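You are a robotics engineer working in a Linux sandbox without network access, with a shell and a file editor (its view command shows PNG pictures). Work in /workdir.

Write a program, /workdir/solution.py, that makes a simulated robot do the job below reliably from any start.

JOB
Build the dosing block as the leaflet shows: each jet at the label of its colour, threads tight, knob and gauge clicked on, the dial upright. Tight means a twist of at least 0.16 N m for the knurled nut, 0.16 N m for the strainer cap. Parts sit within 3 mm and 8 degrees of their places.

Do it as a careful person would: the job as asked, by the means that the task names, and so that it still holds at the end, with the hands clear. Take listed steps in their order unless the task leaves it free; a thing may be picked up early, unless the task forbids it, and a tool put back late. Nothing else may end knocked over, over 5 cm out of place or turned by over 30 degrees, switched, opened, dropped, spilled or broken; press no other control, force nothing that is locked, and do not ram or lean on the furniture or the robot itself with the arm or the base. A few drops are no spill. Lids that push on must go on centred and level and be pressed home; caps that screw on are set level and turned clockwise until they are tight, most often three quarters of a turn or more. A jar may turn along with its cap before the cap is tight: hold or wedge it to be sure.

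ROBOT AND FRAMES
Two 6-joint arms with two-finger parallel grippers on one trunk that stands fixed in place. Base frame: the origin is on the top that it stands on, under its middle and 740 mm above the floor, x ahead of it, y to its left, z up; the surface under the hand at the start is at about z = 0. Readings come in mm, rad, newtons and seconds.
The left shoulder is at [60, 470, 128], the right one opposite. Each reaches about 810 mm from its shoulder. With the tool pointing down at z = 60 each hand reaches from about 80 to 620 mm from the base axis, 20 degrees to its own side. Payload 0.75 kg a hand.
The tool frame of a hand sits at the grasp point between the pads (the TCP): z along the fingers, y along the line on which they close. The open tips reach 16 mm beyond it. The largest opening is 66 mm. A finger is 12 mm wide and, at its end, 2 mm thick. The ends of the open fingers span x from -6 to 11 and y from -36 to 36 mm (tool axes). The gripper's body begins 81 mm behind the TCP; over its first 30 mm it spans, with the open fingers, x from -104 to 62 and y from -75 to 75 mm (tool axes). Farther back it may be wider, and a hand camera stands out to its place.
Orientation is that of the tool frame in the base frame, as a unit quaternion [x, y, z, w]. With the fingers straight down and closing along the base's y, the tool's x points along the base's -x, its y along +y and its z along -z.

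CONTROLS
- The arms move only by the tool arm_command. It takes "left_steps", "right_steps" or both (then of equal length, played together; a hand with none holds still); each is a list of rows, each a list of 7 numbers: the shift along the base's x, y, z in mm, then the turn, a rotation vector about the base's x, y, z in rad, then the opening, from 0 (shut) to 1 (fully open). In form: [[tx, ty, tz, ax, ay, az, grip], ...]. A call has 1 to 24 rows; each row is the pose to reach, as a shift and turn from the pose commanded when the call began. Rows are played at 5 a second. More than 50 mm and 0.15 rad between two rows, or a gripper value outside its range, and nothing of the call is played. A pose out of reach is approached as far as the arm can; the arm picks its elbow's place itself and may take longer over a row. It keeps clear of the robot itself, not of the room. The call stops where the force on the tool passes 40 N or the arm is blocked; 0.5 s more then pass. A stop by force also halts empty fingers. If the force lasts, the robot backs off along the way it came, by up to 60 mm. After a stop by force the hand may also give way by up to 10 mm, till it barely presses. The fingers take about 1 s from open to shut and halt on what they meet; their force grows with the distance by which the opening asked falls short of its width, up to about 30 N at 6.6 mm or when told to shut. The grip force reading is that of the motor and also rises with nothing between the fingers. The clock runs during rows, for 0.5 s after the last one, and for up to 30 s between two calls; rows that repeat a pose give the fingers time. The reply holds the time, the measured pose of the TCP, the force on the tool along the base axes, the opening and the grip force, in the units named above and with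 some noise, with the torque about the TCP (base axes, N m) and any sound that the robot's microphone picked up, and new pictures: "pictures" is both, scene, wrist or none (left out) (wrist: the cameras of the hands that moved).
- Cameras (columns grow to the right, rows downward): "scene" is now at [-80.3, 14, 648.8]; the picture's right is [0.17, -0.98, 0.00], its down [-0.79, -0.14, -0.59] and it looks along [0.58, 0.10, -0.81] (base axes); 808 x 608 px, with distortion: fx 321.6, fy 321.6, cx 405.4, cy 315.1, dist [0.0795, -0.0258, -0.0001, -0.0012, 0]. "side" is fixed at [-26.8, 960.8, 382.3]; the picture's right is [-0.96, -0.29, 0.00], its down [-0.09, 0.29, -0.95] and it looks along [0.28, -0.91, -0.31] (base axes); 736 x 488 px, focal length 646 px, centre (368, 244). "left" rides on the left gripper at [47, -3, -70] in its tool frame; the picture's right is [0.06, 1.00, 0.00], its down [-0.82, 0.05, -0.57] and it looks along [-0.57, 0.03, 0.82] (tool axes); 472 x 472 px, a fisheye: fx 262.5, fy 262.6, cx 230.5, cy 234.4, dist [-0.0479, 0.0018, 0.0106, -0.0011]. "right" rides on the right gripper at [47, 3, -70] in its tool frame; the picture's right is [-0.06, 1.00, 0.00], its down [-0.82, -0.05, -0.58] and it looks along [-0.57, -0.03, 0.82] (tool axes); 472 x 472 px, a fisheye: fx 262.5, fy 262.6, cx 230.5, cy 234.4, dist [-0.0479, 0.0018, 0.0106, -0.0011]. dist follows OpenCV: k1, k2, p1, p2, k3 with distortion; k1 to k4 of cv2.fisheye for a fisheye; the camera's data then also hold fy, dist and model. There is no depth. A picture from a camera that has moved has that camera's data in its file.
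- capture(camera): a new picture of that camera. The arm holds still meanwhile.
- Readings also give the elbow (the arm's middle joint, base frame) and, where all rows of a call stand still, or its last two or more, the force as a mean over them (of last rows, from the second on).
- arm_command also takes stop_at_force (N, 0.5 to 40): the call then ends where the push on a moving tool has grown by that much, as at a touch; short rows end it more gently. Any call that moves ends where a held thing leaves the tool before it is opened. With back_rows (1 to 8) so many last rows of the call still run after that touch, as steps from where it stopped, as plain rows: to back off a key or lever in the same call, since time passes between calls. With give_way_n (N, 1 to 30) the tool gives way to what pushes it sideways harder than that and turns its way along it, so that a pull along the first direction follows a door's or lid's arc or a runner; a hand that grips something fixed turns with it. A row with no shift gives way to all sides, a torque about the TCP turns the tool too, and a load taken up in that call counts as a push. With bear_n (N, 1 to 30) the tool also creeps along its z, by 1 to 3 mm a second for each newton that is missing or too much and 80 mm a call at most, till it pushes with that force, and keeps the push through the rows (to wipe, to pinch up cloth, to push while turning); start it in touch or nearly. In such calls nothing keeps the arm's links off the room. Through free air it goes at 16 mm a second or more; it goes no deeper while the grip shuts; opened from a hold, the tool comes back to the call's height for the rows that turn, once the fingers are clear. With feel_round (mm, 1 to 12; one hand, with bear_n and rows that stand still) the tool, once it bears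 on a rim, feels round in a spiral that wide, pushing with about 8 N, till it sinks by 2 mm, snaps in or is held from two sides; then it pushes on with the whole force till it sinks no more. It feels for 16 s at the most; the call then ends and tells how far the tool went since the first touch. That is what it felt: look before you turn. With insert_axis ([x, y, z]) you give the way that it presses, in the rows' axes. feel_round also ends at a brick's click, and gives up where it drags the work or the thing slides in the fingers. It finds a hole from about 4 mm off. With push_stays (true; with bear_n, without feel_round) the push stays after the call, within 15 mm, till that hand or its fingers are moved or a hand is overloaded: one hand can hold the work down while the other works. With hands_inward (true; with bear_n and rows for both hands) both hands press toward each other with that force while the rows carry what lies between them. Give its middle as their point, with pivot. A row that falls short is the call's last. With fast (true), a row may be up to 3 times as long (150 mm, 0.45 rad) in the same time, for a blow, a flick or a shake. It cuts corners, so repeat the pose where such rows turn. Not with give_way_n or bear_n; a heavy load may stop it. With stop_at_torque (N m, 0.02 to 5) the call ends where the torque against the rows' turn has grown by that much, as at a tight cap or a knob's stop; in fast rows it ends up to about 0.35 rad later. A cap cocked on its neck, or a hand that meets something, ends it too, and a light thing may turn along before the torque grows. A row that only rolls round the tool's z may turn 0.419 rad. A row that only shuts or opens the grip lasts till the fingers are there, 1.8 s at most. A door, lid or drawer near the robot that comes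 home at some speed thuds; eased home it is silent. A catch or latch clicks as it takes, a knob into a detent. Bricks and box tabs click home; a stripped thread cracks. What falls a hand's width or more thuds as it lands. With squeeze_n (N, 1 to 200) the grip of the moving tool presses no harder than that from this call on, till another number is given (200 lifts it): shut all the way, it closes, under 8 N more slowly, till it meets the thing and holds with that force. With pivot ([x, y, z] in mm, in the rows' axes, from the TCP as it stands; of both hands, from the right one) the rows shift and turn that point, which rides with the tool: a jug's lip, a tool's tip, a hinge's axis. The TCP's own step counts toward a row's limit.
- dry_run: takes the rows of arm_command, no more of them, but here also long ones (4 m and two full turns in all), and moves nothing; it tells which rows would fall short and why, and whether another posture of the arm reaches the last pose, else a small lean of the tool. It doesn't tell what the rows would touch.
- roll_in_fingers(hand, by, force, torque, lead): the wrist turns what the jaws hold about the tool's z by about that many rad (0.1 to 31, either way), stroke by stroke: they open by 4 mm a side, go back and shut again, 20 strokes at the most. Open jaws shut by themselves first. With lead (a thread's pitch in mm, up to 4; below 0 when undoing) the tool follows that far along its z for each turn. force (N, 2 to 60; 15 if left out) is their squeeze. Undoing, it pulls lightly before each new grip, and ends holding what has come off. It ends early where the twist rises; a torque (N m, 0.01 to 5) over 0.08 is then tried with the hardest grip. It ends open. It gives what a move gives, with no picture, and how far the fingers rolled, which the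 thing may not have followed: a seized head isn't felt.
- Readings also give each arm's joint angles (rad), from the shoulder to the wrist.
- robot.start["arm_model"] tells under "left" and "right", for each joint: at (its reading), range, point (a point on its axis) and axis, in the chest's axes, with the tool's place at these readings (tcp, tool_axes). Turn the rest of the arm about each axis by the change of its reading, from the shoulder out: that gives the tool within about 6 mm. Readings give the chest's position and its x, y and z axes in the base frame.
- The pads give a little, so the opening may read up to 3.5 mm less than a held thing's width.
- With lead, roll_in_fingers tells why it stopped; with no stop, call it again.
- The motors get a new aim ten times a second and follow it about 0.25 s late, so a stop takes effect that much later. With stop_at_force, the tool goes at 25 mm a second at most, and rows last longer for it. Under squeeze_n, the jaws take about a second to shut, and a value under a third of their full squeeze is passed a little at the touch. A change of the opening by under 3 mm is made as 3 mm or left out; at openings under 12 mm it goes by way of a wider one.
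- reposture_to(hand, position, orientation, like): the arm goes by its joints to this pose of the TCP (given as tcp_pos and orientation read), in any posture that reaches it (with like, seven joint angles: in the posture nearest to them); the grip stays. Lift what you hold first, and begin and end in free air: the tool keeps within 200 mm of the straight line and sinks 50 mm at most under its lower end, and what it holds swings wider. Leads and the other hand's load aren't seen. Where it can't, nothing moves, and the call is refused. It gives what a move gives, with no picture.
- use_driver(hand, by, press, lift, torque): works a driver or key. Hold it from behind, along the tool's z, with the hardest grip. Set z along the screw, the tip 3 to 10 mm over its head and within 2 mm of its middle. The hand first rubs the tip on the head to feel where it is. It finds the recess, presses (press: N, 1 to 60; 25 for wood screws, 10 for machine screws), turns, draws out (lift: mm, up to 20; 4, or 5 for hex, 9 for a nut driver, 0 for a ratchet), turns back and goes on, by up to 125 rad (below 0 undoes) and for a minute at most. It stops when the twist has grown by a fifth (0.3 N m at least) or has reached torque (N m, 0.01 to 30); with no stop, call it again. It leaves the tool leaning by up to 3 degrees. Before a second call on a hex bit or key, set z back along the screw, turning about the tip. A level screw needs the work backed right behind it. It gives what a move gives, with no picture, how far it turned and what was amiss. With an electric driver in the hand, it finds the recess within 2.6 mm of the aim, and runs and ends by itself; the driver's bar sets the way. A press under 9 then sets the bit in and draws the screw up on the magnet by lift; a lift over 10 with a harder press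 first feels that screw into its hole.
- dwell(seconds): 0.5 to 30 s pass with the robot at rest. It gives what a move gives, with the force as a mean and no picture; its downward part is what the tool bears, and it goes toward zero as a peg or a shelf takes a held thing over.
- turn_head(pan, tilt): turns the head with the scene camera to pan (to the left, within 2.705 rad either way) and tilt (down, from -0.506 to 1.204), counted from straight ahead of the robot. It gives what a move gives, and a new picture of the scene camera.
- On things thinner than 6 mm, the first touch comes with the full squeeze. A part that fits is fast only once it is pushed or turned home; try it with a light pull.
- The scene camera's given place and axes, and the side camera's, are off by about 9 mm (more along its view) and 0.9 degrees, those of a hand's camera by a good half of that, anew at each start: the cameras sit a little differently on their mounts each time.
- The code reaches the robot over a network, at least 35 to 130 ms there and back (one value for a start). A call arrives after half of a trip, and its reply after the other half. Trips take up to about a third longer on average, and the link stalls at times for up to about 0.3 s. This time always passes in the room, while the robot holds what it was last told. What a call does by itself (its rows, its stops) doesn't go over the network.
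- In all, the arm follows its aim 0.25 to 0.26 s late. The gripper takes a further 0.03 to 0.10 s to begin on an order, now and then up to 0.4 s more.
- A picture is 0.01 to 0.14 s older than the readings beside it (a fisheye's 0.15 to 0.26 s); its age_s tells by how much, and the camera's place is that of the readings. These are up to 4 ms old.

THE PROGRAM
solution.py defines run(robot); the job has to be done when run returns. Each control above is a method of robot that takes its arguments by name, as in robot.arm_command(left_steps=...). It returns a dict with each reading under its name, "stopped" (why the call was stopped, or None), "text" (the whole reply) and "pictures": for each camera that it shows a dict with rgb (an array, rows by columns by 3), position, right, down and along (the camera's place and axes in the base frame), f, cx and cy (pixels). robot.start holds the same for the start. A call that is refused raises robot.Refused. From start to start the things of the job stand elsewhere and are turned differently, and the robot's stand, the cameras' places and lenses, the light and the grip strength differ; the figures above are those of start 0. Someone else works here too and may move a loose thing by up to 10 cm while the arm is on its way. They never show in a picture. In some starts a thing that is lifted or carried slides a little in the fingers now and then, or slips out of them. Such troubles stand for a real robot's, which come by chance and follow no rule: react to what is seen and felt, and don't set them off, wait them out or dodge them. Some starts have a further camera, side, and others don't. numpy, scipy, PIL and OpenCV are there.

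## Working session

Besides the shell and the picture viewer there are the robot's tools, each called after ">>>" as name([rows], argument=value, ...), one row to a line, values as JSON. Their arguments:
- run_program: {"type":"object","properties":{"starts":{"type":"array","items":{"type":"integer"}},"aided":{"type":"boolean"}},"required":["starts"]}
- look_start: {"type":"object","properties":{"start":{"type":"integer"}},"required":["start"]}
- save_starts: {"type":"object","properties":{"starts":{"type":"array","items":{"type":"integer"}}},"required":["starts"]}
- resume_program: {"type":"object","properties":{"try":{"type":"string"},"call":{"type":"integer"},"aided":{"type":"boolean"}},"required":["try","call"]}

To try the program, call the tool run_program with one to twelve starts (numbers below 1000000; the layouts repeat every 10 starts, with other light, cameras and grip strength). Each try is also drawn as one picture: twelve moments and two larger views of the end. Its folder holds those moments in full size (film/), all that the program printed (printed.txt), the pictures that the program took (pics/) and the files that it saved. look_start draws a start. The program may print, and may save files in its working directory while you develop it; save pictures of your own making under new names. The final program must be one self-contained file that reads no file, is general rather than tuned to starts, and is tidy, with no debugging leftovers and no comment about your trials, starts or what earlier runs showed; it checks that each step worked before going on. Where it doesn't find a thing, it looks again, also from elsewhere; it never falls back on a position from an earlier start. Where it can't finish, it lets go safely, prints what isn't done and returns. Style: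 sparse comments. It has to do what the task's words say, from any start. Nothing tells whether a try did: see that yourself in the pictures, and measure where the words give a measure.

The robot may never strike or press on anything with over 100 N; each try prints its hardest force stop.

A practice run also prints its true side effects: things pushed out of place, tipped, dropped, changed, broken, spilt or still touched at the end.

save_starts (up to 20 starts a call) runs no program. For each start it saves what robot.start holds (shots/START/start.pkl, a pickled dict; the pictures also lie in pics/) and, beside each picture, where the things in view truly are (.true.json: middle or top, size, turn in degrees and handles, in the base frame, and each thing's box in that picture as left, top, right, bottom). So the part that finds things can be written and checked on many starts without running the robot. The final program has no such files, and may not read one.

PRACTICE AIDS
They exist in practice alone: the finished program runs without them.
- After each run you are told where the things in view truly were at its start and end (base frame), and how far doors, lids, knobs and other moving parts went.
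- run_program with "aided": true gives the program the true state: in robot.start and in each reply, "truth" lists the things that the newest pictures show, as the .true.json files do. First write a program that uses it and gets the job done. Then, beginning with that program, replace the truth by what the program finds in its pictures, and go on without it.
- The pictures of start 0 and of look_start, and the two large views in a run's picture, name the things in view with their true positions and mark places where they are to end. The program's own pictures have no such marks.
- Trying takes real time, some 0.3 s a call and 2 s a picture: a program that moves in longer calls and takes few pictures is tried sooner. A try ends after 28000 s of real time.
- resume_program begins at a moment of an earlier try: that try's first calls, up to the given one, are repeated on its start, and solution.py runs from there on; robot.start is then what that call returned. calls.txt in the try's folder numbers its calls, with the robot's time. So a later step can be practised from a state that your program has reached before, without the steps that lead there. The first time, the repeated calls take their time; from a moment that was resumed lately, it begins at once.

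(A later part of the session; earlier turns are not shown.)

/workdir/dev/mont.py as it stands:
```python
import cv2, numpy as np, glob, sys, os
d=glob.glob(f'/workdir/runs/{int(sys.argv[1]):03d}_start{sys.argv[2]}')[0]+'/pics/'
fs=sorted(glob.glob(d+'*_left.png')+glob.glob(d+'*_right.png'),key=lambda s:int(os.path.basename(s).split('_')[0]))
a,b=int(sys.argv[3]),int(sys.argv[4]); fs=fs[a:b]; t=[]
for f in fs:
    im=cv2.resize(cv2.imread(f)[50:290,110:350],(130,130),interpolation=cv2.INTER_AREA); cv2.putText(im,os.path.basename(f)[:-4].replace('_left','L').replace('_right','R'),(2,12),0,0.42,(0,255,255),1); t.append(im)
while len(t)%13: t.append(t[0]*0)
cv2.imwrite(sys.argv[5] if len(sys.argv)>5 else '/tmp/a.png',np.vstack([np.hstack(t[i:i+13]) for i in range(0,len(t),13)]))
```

View /tmp/ends.png

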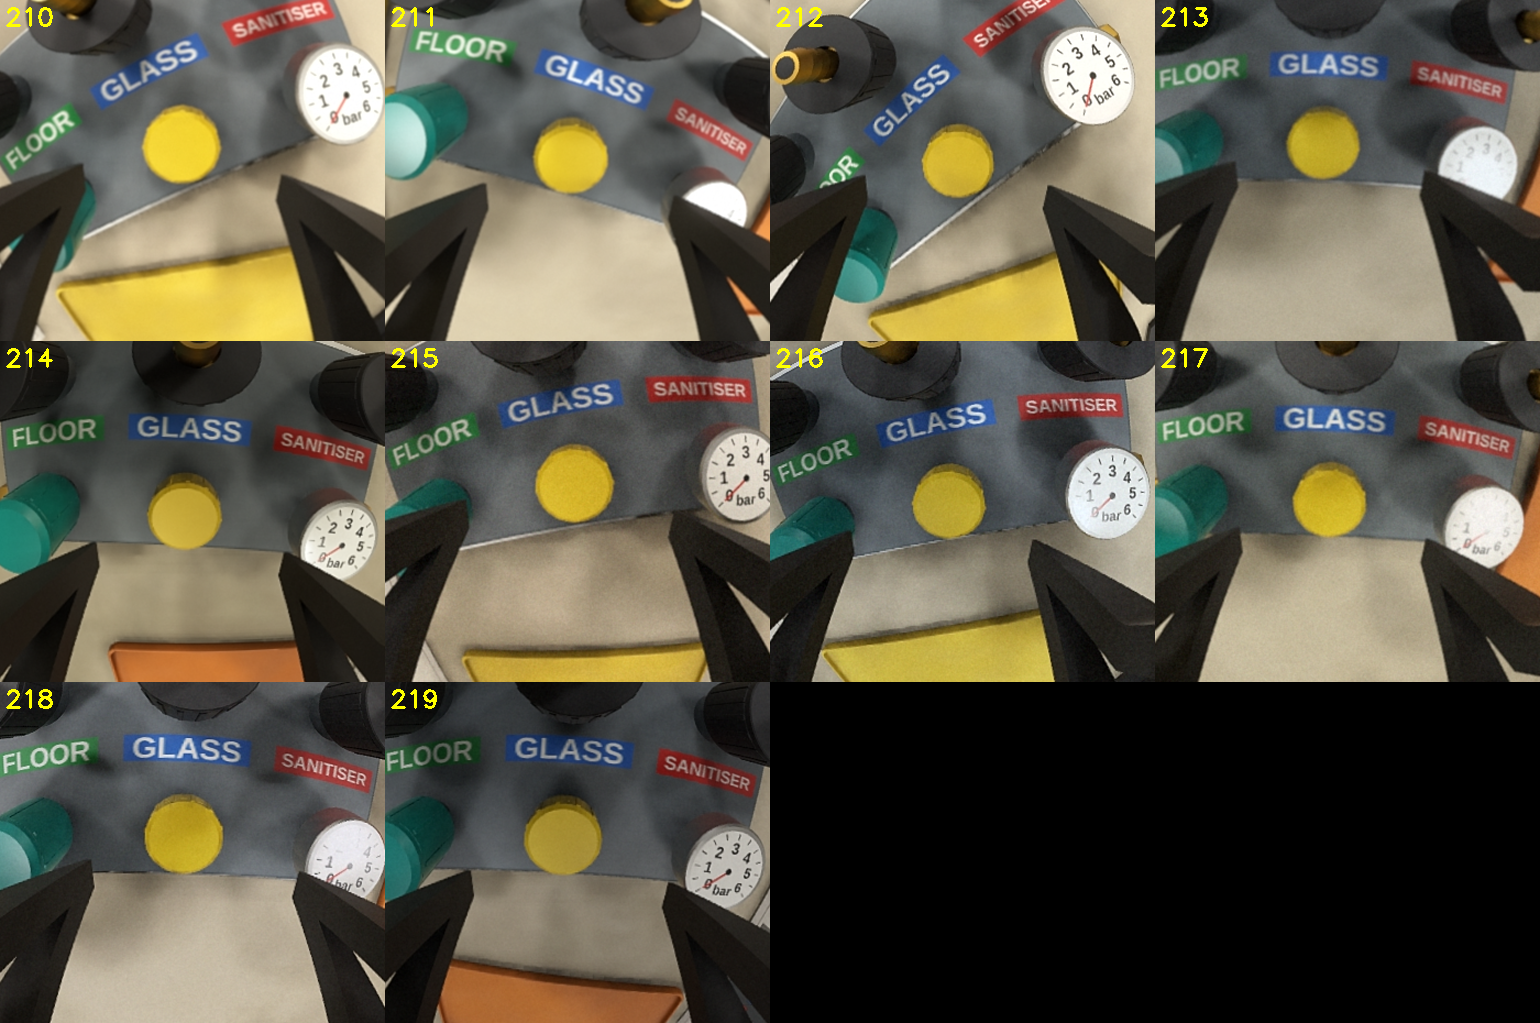

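View /tmp/se.png

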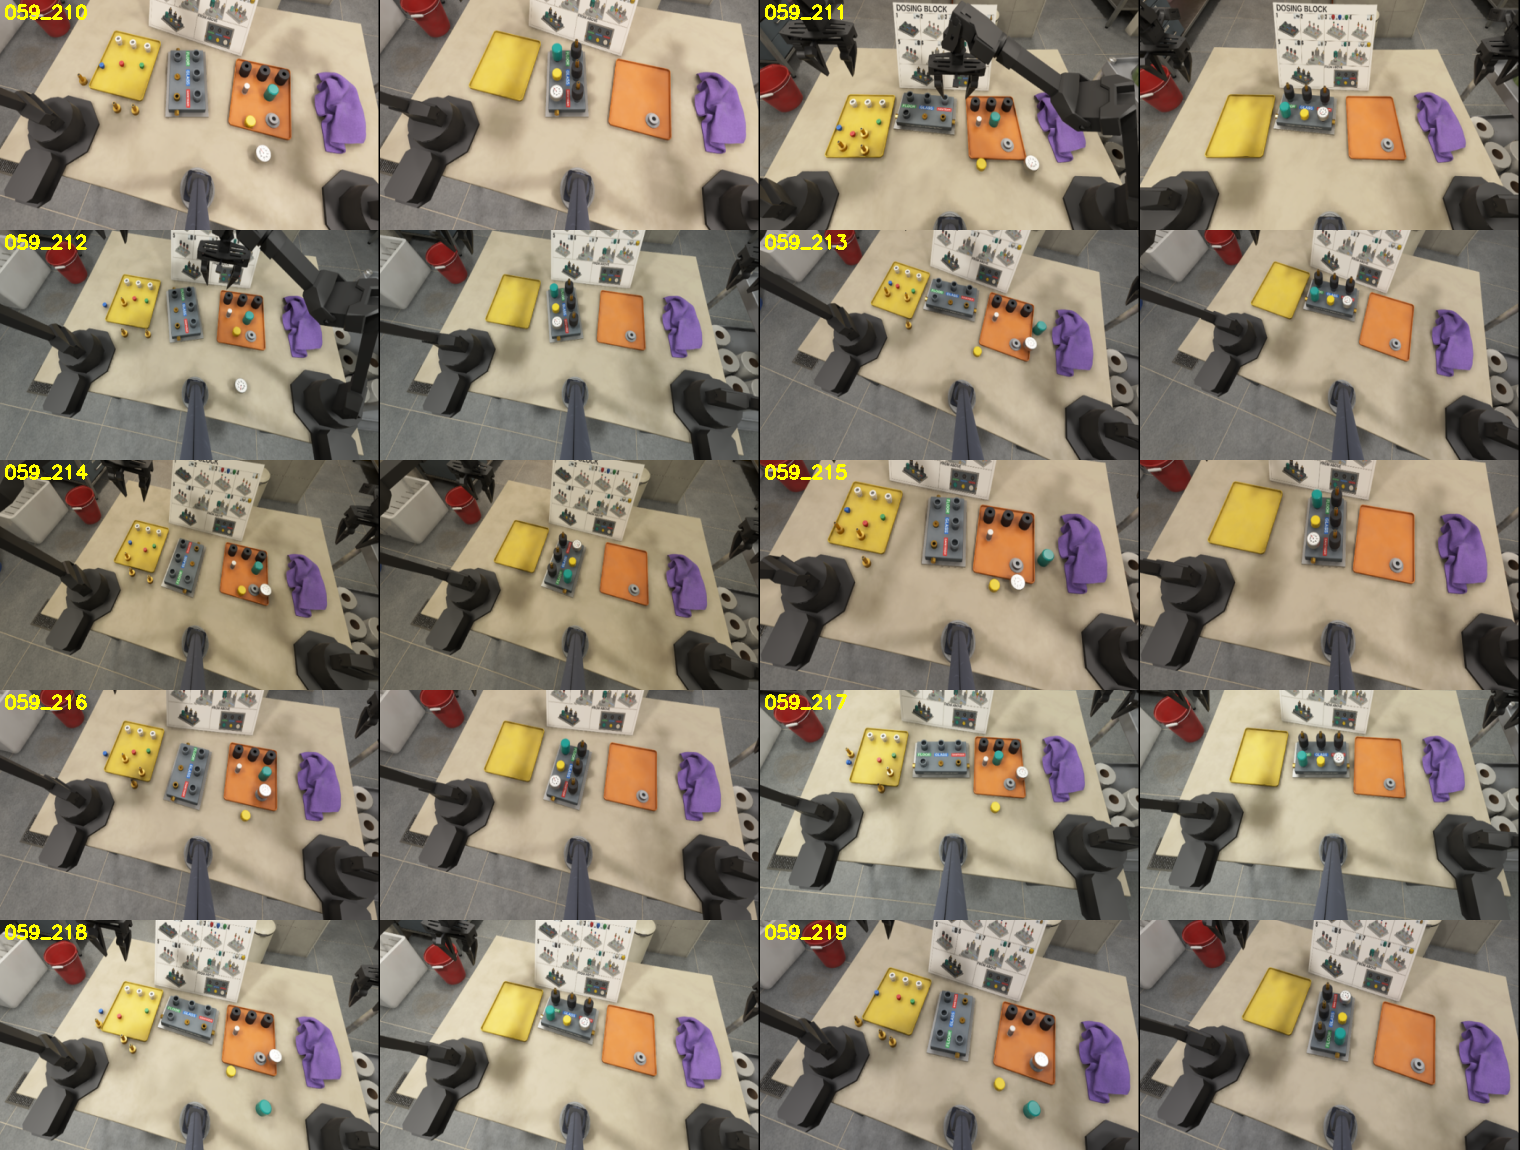

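View /tmp/st.png

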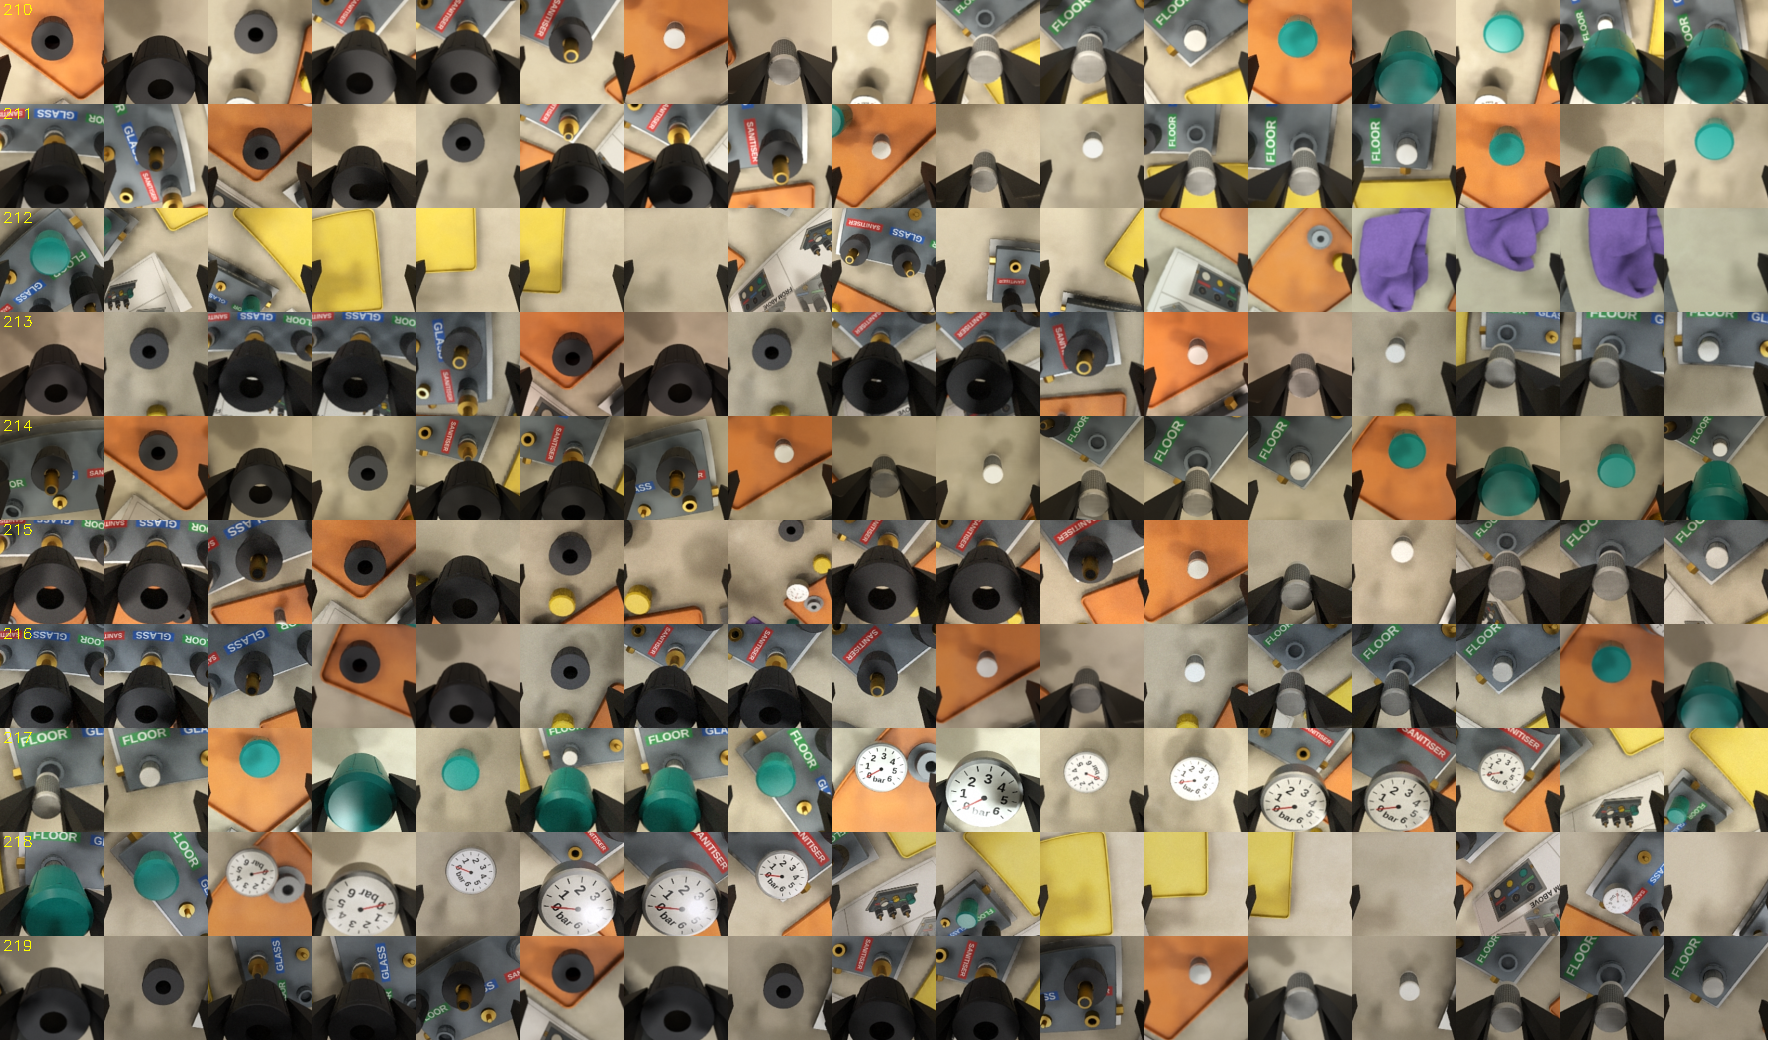

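```bash
cd /workdir/dev; export OMP_NUM_THREADS=1 OPENBLAS_NUM_THREADS=1
python mont.py 59 211 -13 999 /tmp/m1.png; python mont.py 59 212 -45 -19 /tmp/m2.png; python mont.py 59 212 -19 999 /tmp/m3.png; python mont.py 59 218 -45 -32 /tmp/m4.png; python mont.py 59 218 -13 999 /tmp/m5.png;  python mont.py 59 217 -13 999 /tmp/m6.png
python -c "
import cv2,numpy as np
cv2.imwrite('/tmp/a.png',np.vstack([cv2.imread(f'/tmp/m{i}.png') for i in range(1,7)]))"
head -c 600 ../runs/059_start211/calls.txt; tail -5 ../runs/059_start211/calls.txt | cut -c1-200; ls ../runs/059_start211
```

```text
1 1.8 s arm_command
2 5.8 s arm_command
3 8.0 s arm_command
4 11.4 s arm_command
5 12.4 s arm_command
6 15.4 s arm_command
7 16.4 s arm_command
8 19.8 s arm_command
9 20.8 s arm_command
10 25.2 s arm_command
11 26.2 s arm_command
12 29.9 s arm_command
13 30.9 s arm_command
14 35.3 s arm_command
15 36.3 s arm_command
16 39.7 s arm_command
17 40.8 s arm_command
18 44.5 s arm_command
19 45.3 s arm_command
20 46.3 s arm_command
21 49.1 s arm_command
22 50.5 s arm_command
23 51.5 s arm_command
24 55.5 s arm_command
25 56.5 s arm_command
26 59.6 s arm_command
27 60.6 s arm_command
28 63.4 s arm_comm1316 1805.8 s arm_command
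1317 1807.0 s arm_command
1318 1808.1 s arm_command
1319 1812.7 s arm_command
1320 1814.1 s arm_command
calls.txt
film
film.png
pics
printed.txt
solution.py
```

View /tmp/a.png

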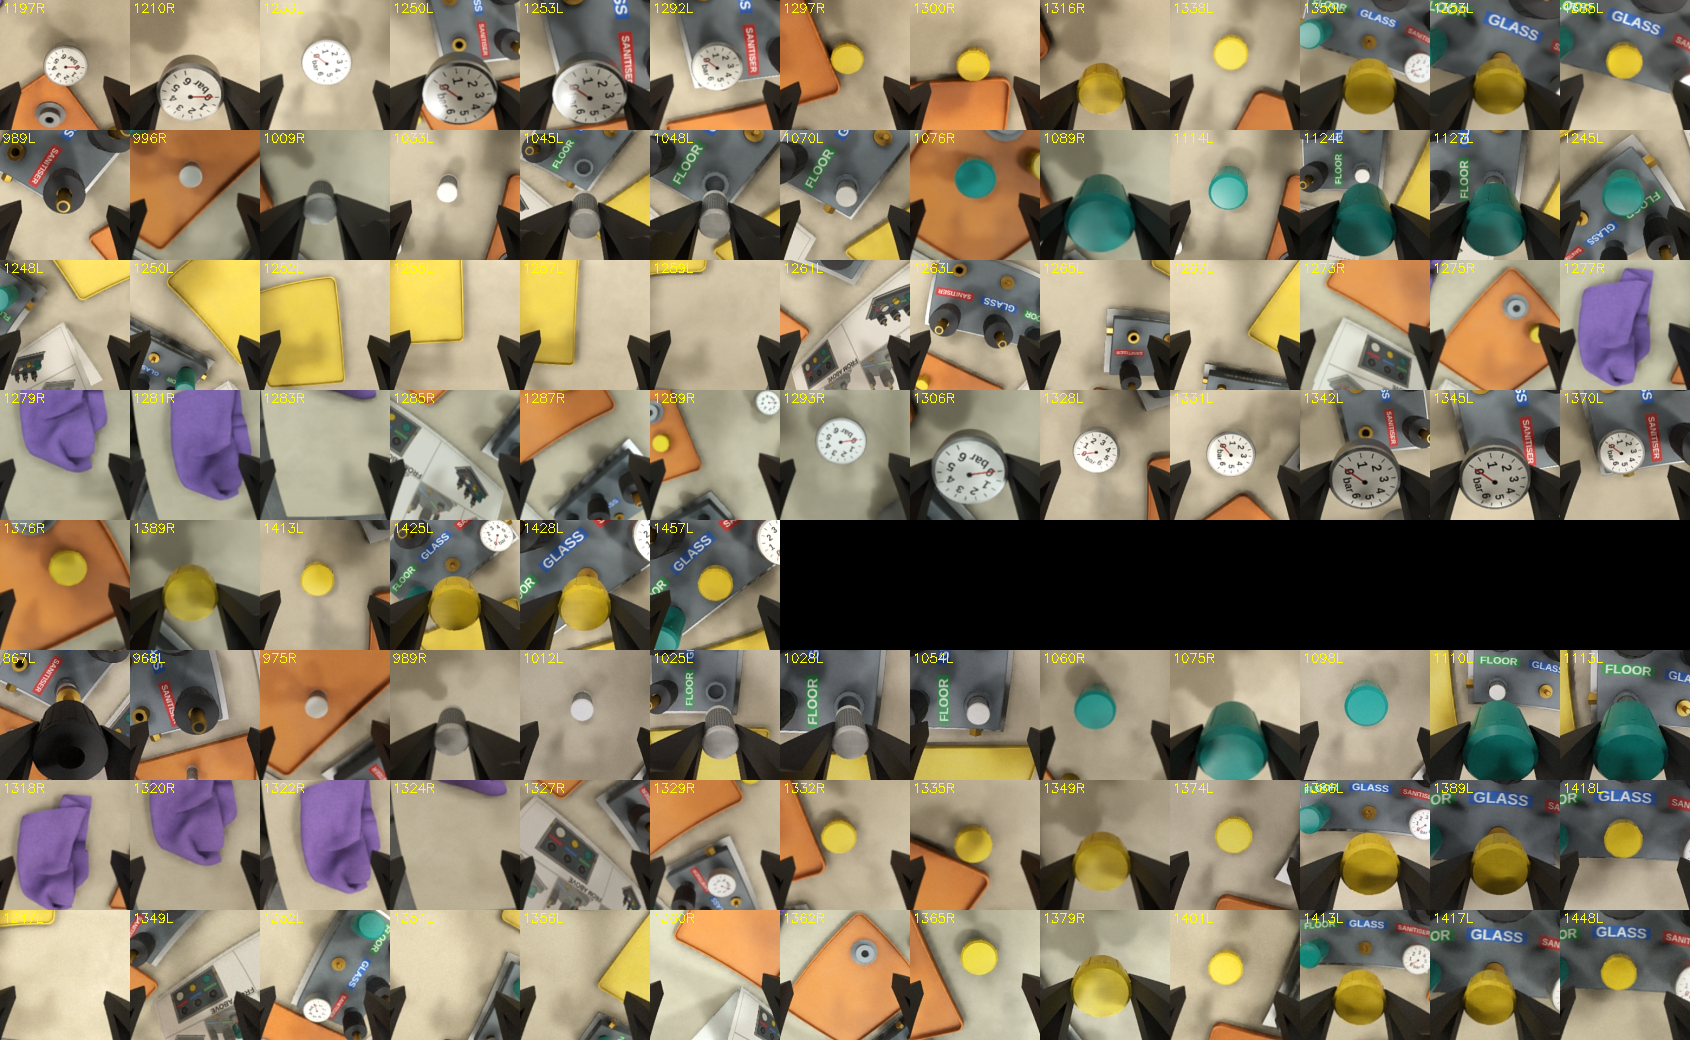

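```bash
cd /workdir; cmp solution.py runs/059_start219/solution.py && echo "solution.py is the file that ran"
```

```text
solution.py is the file that ran
```

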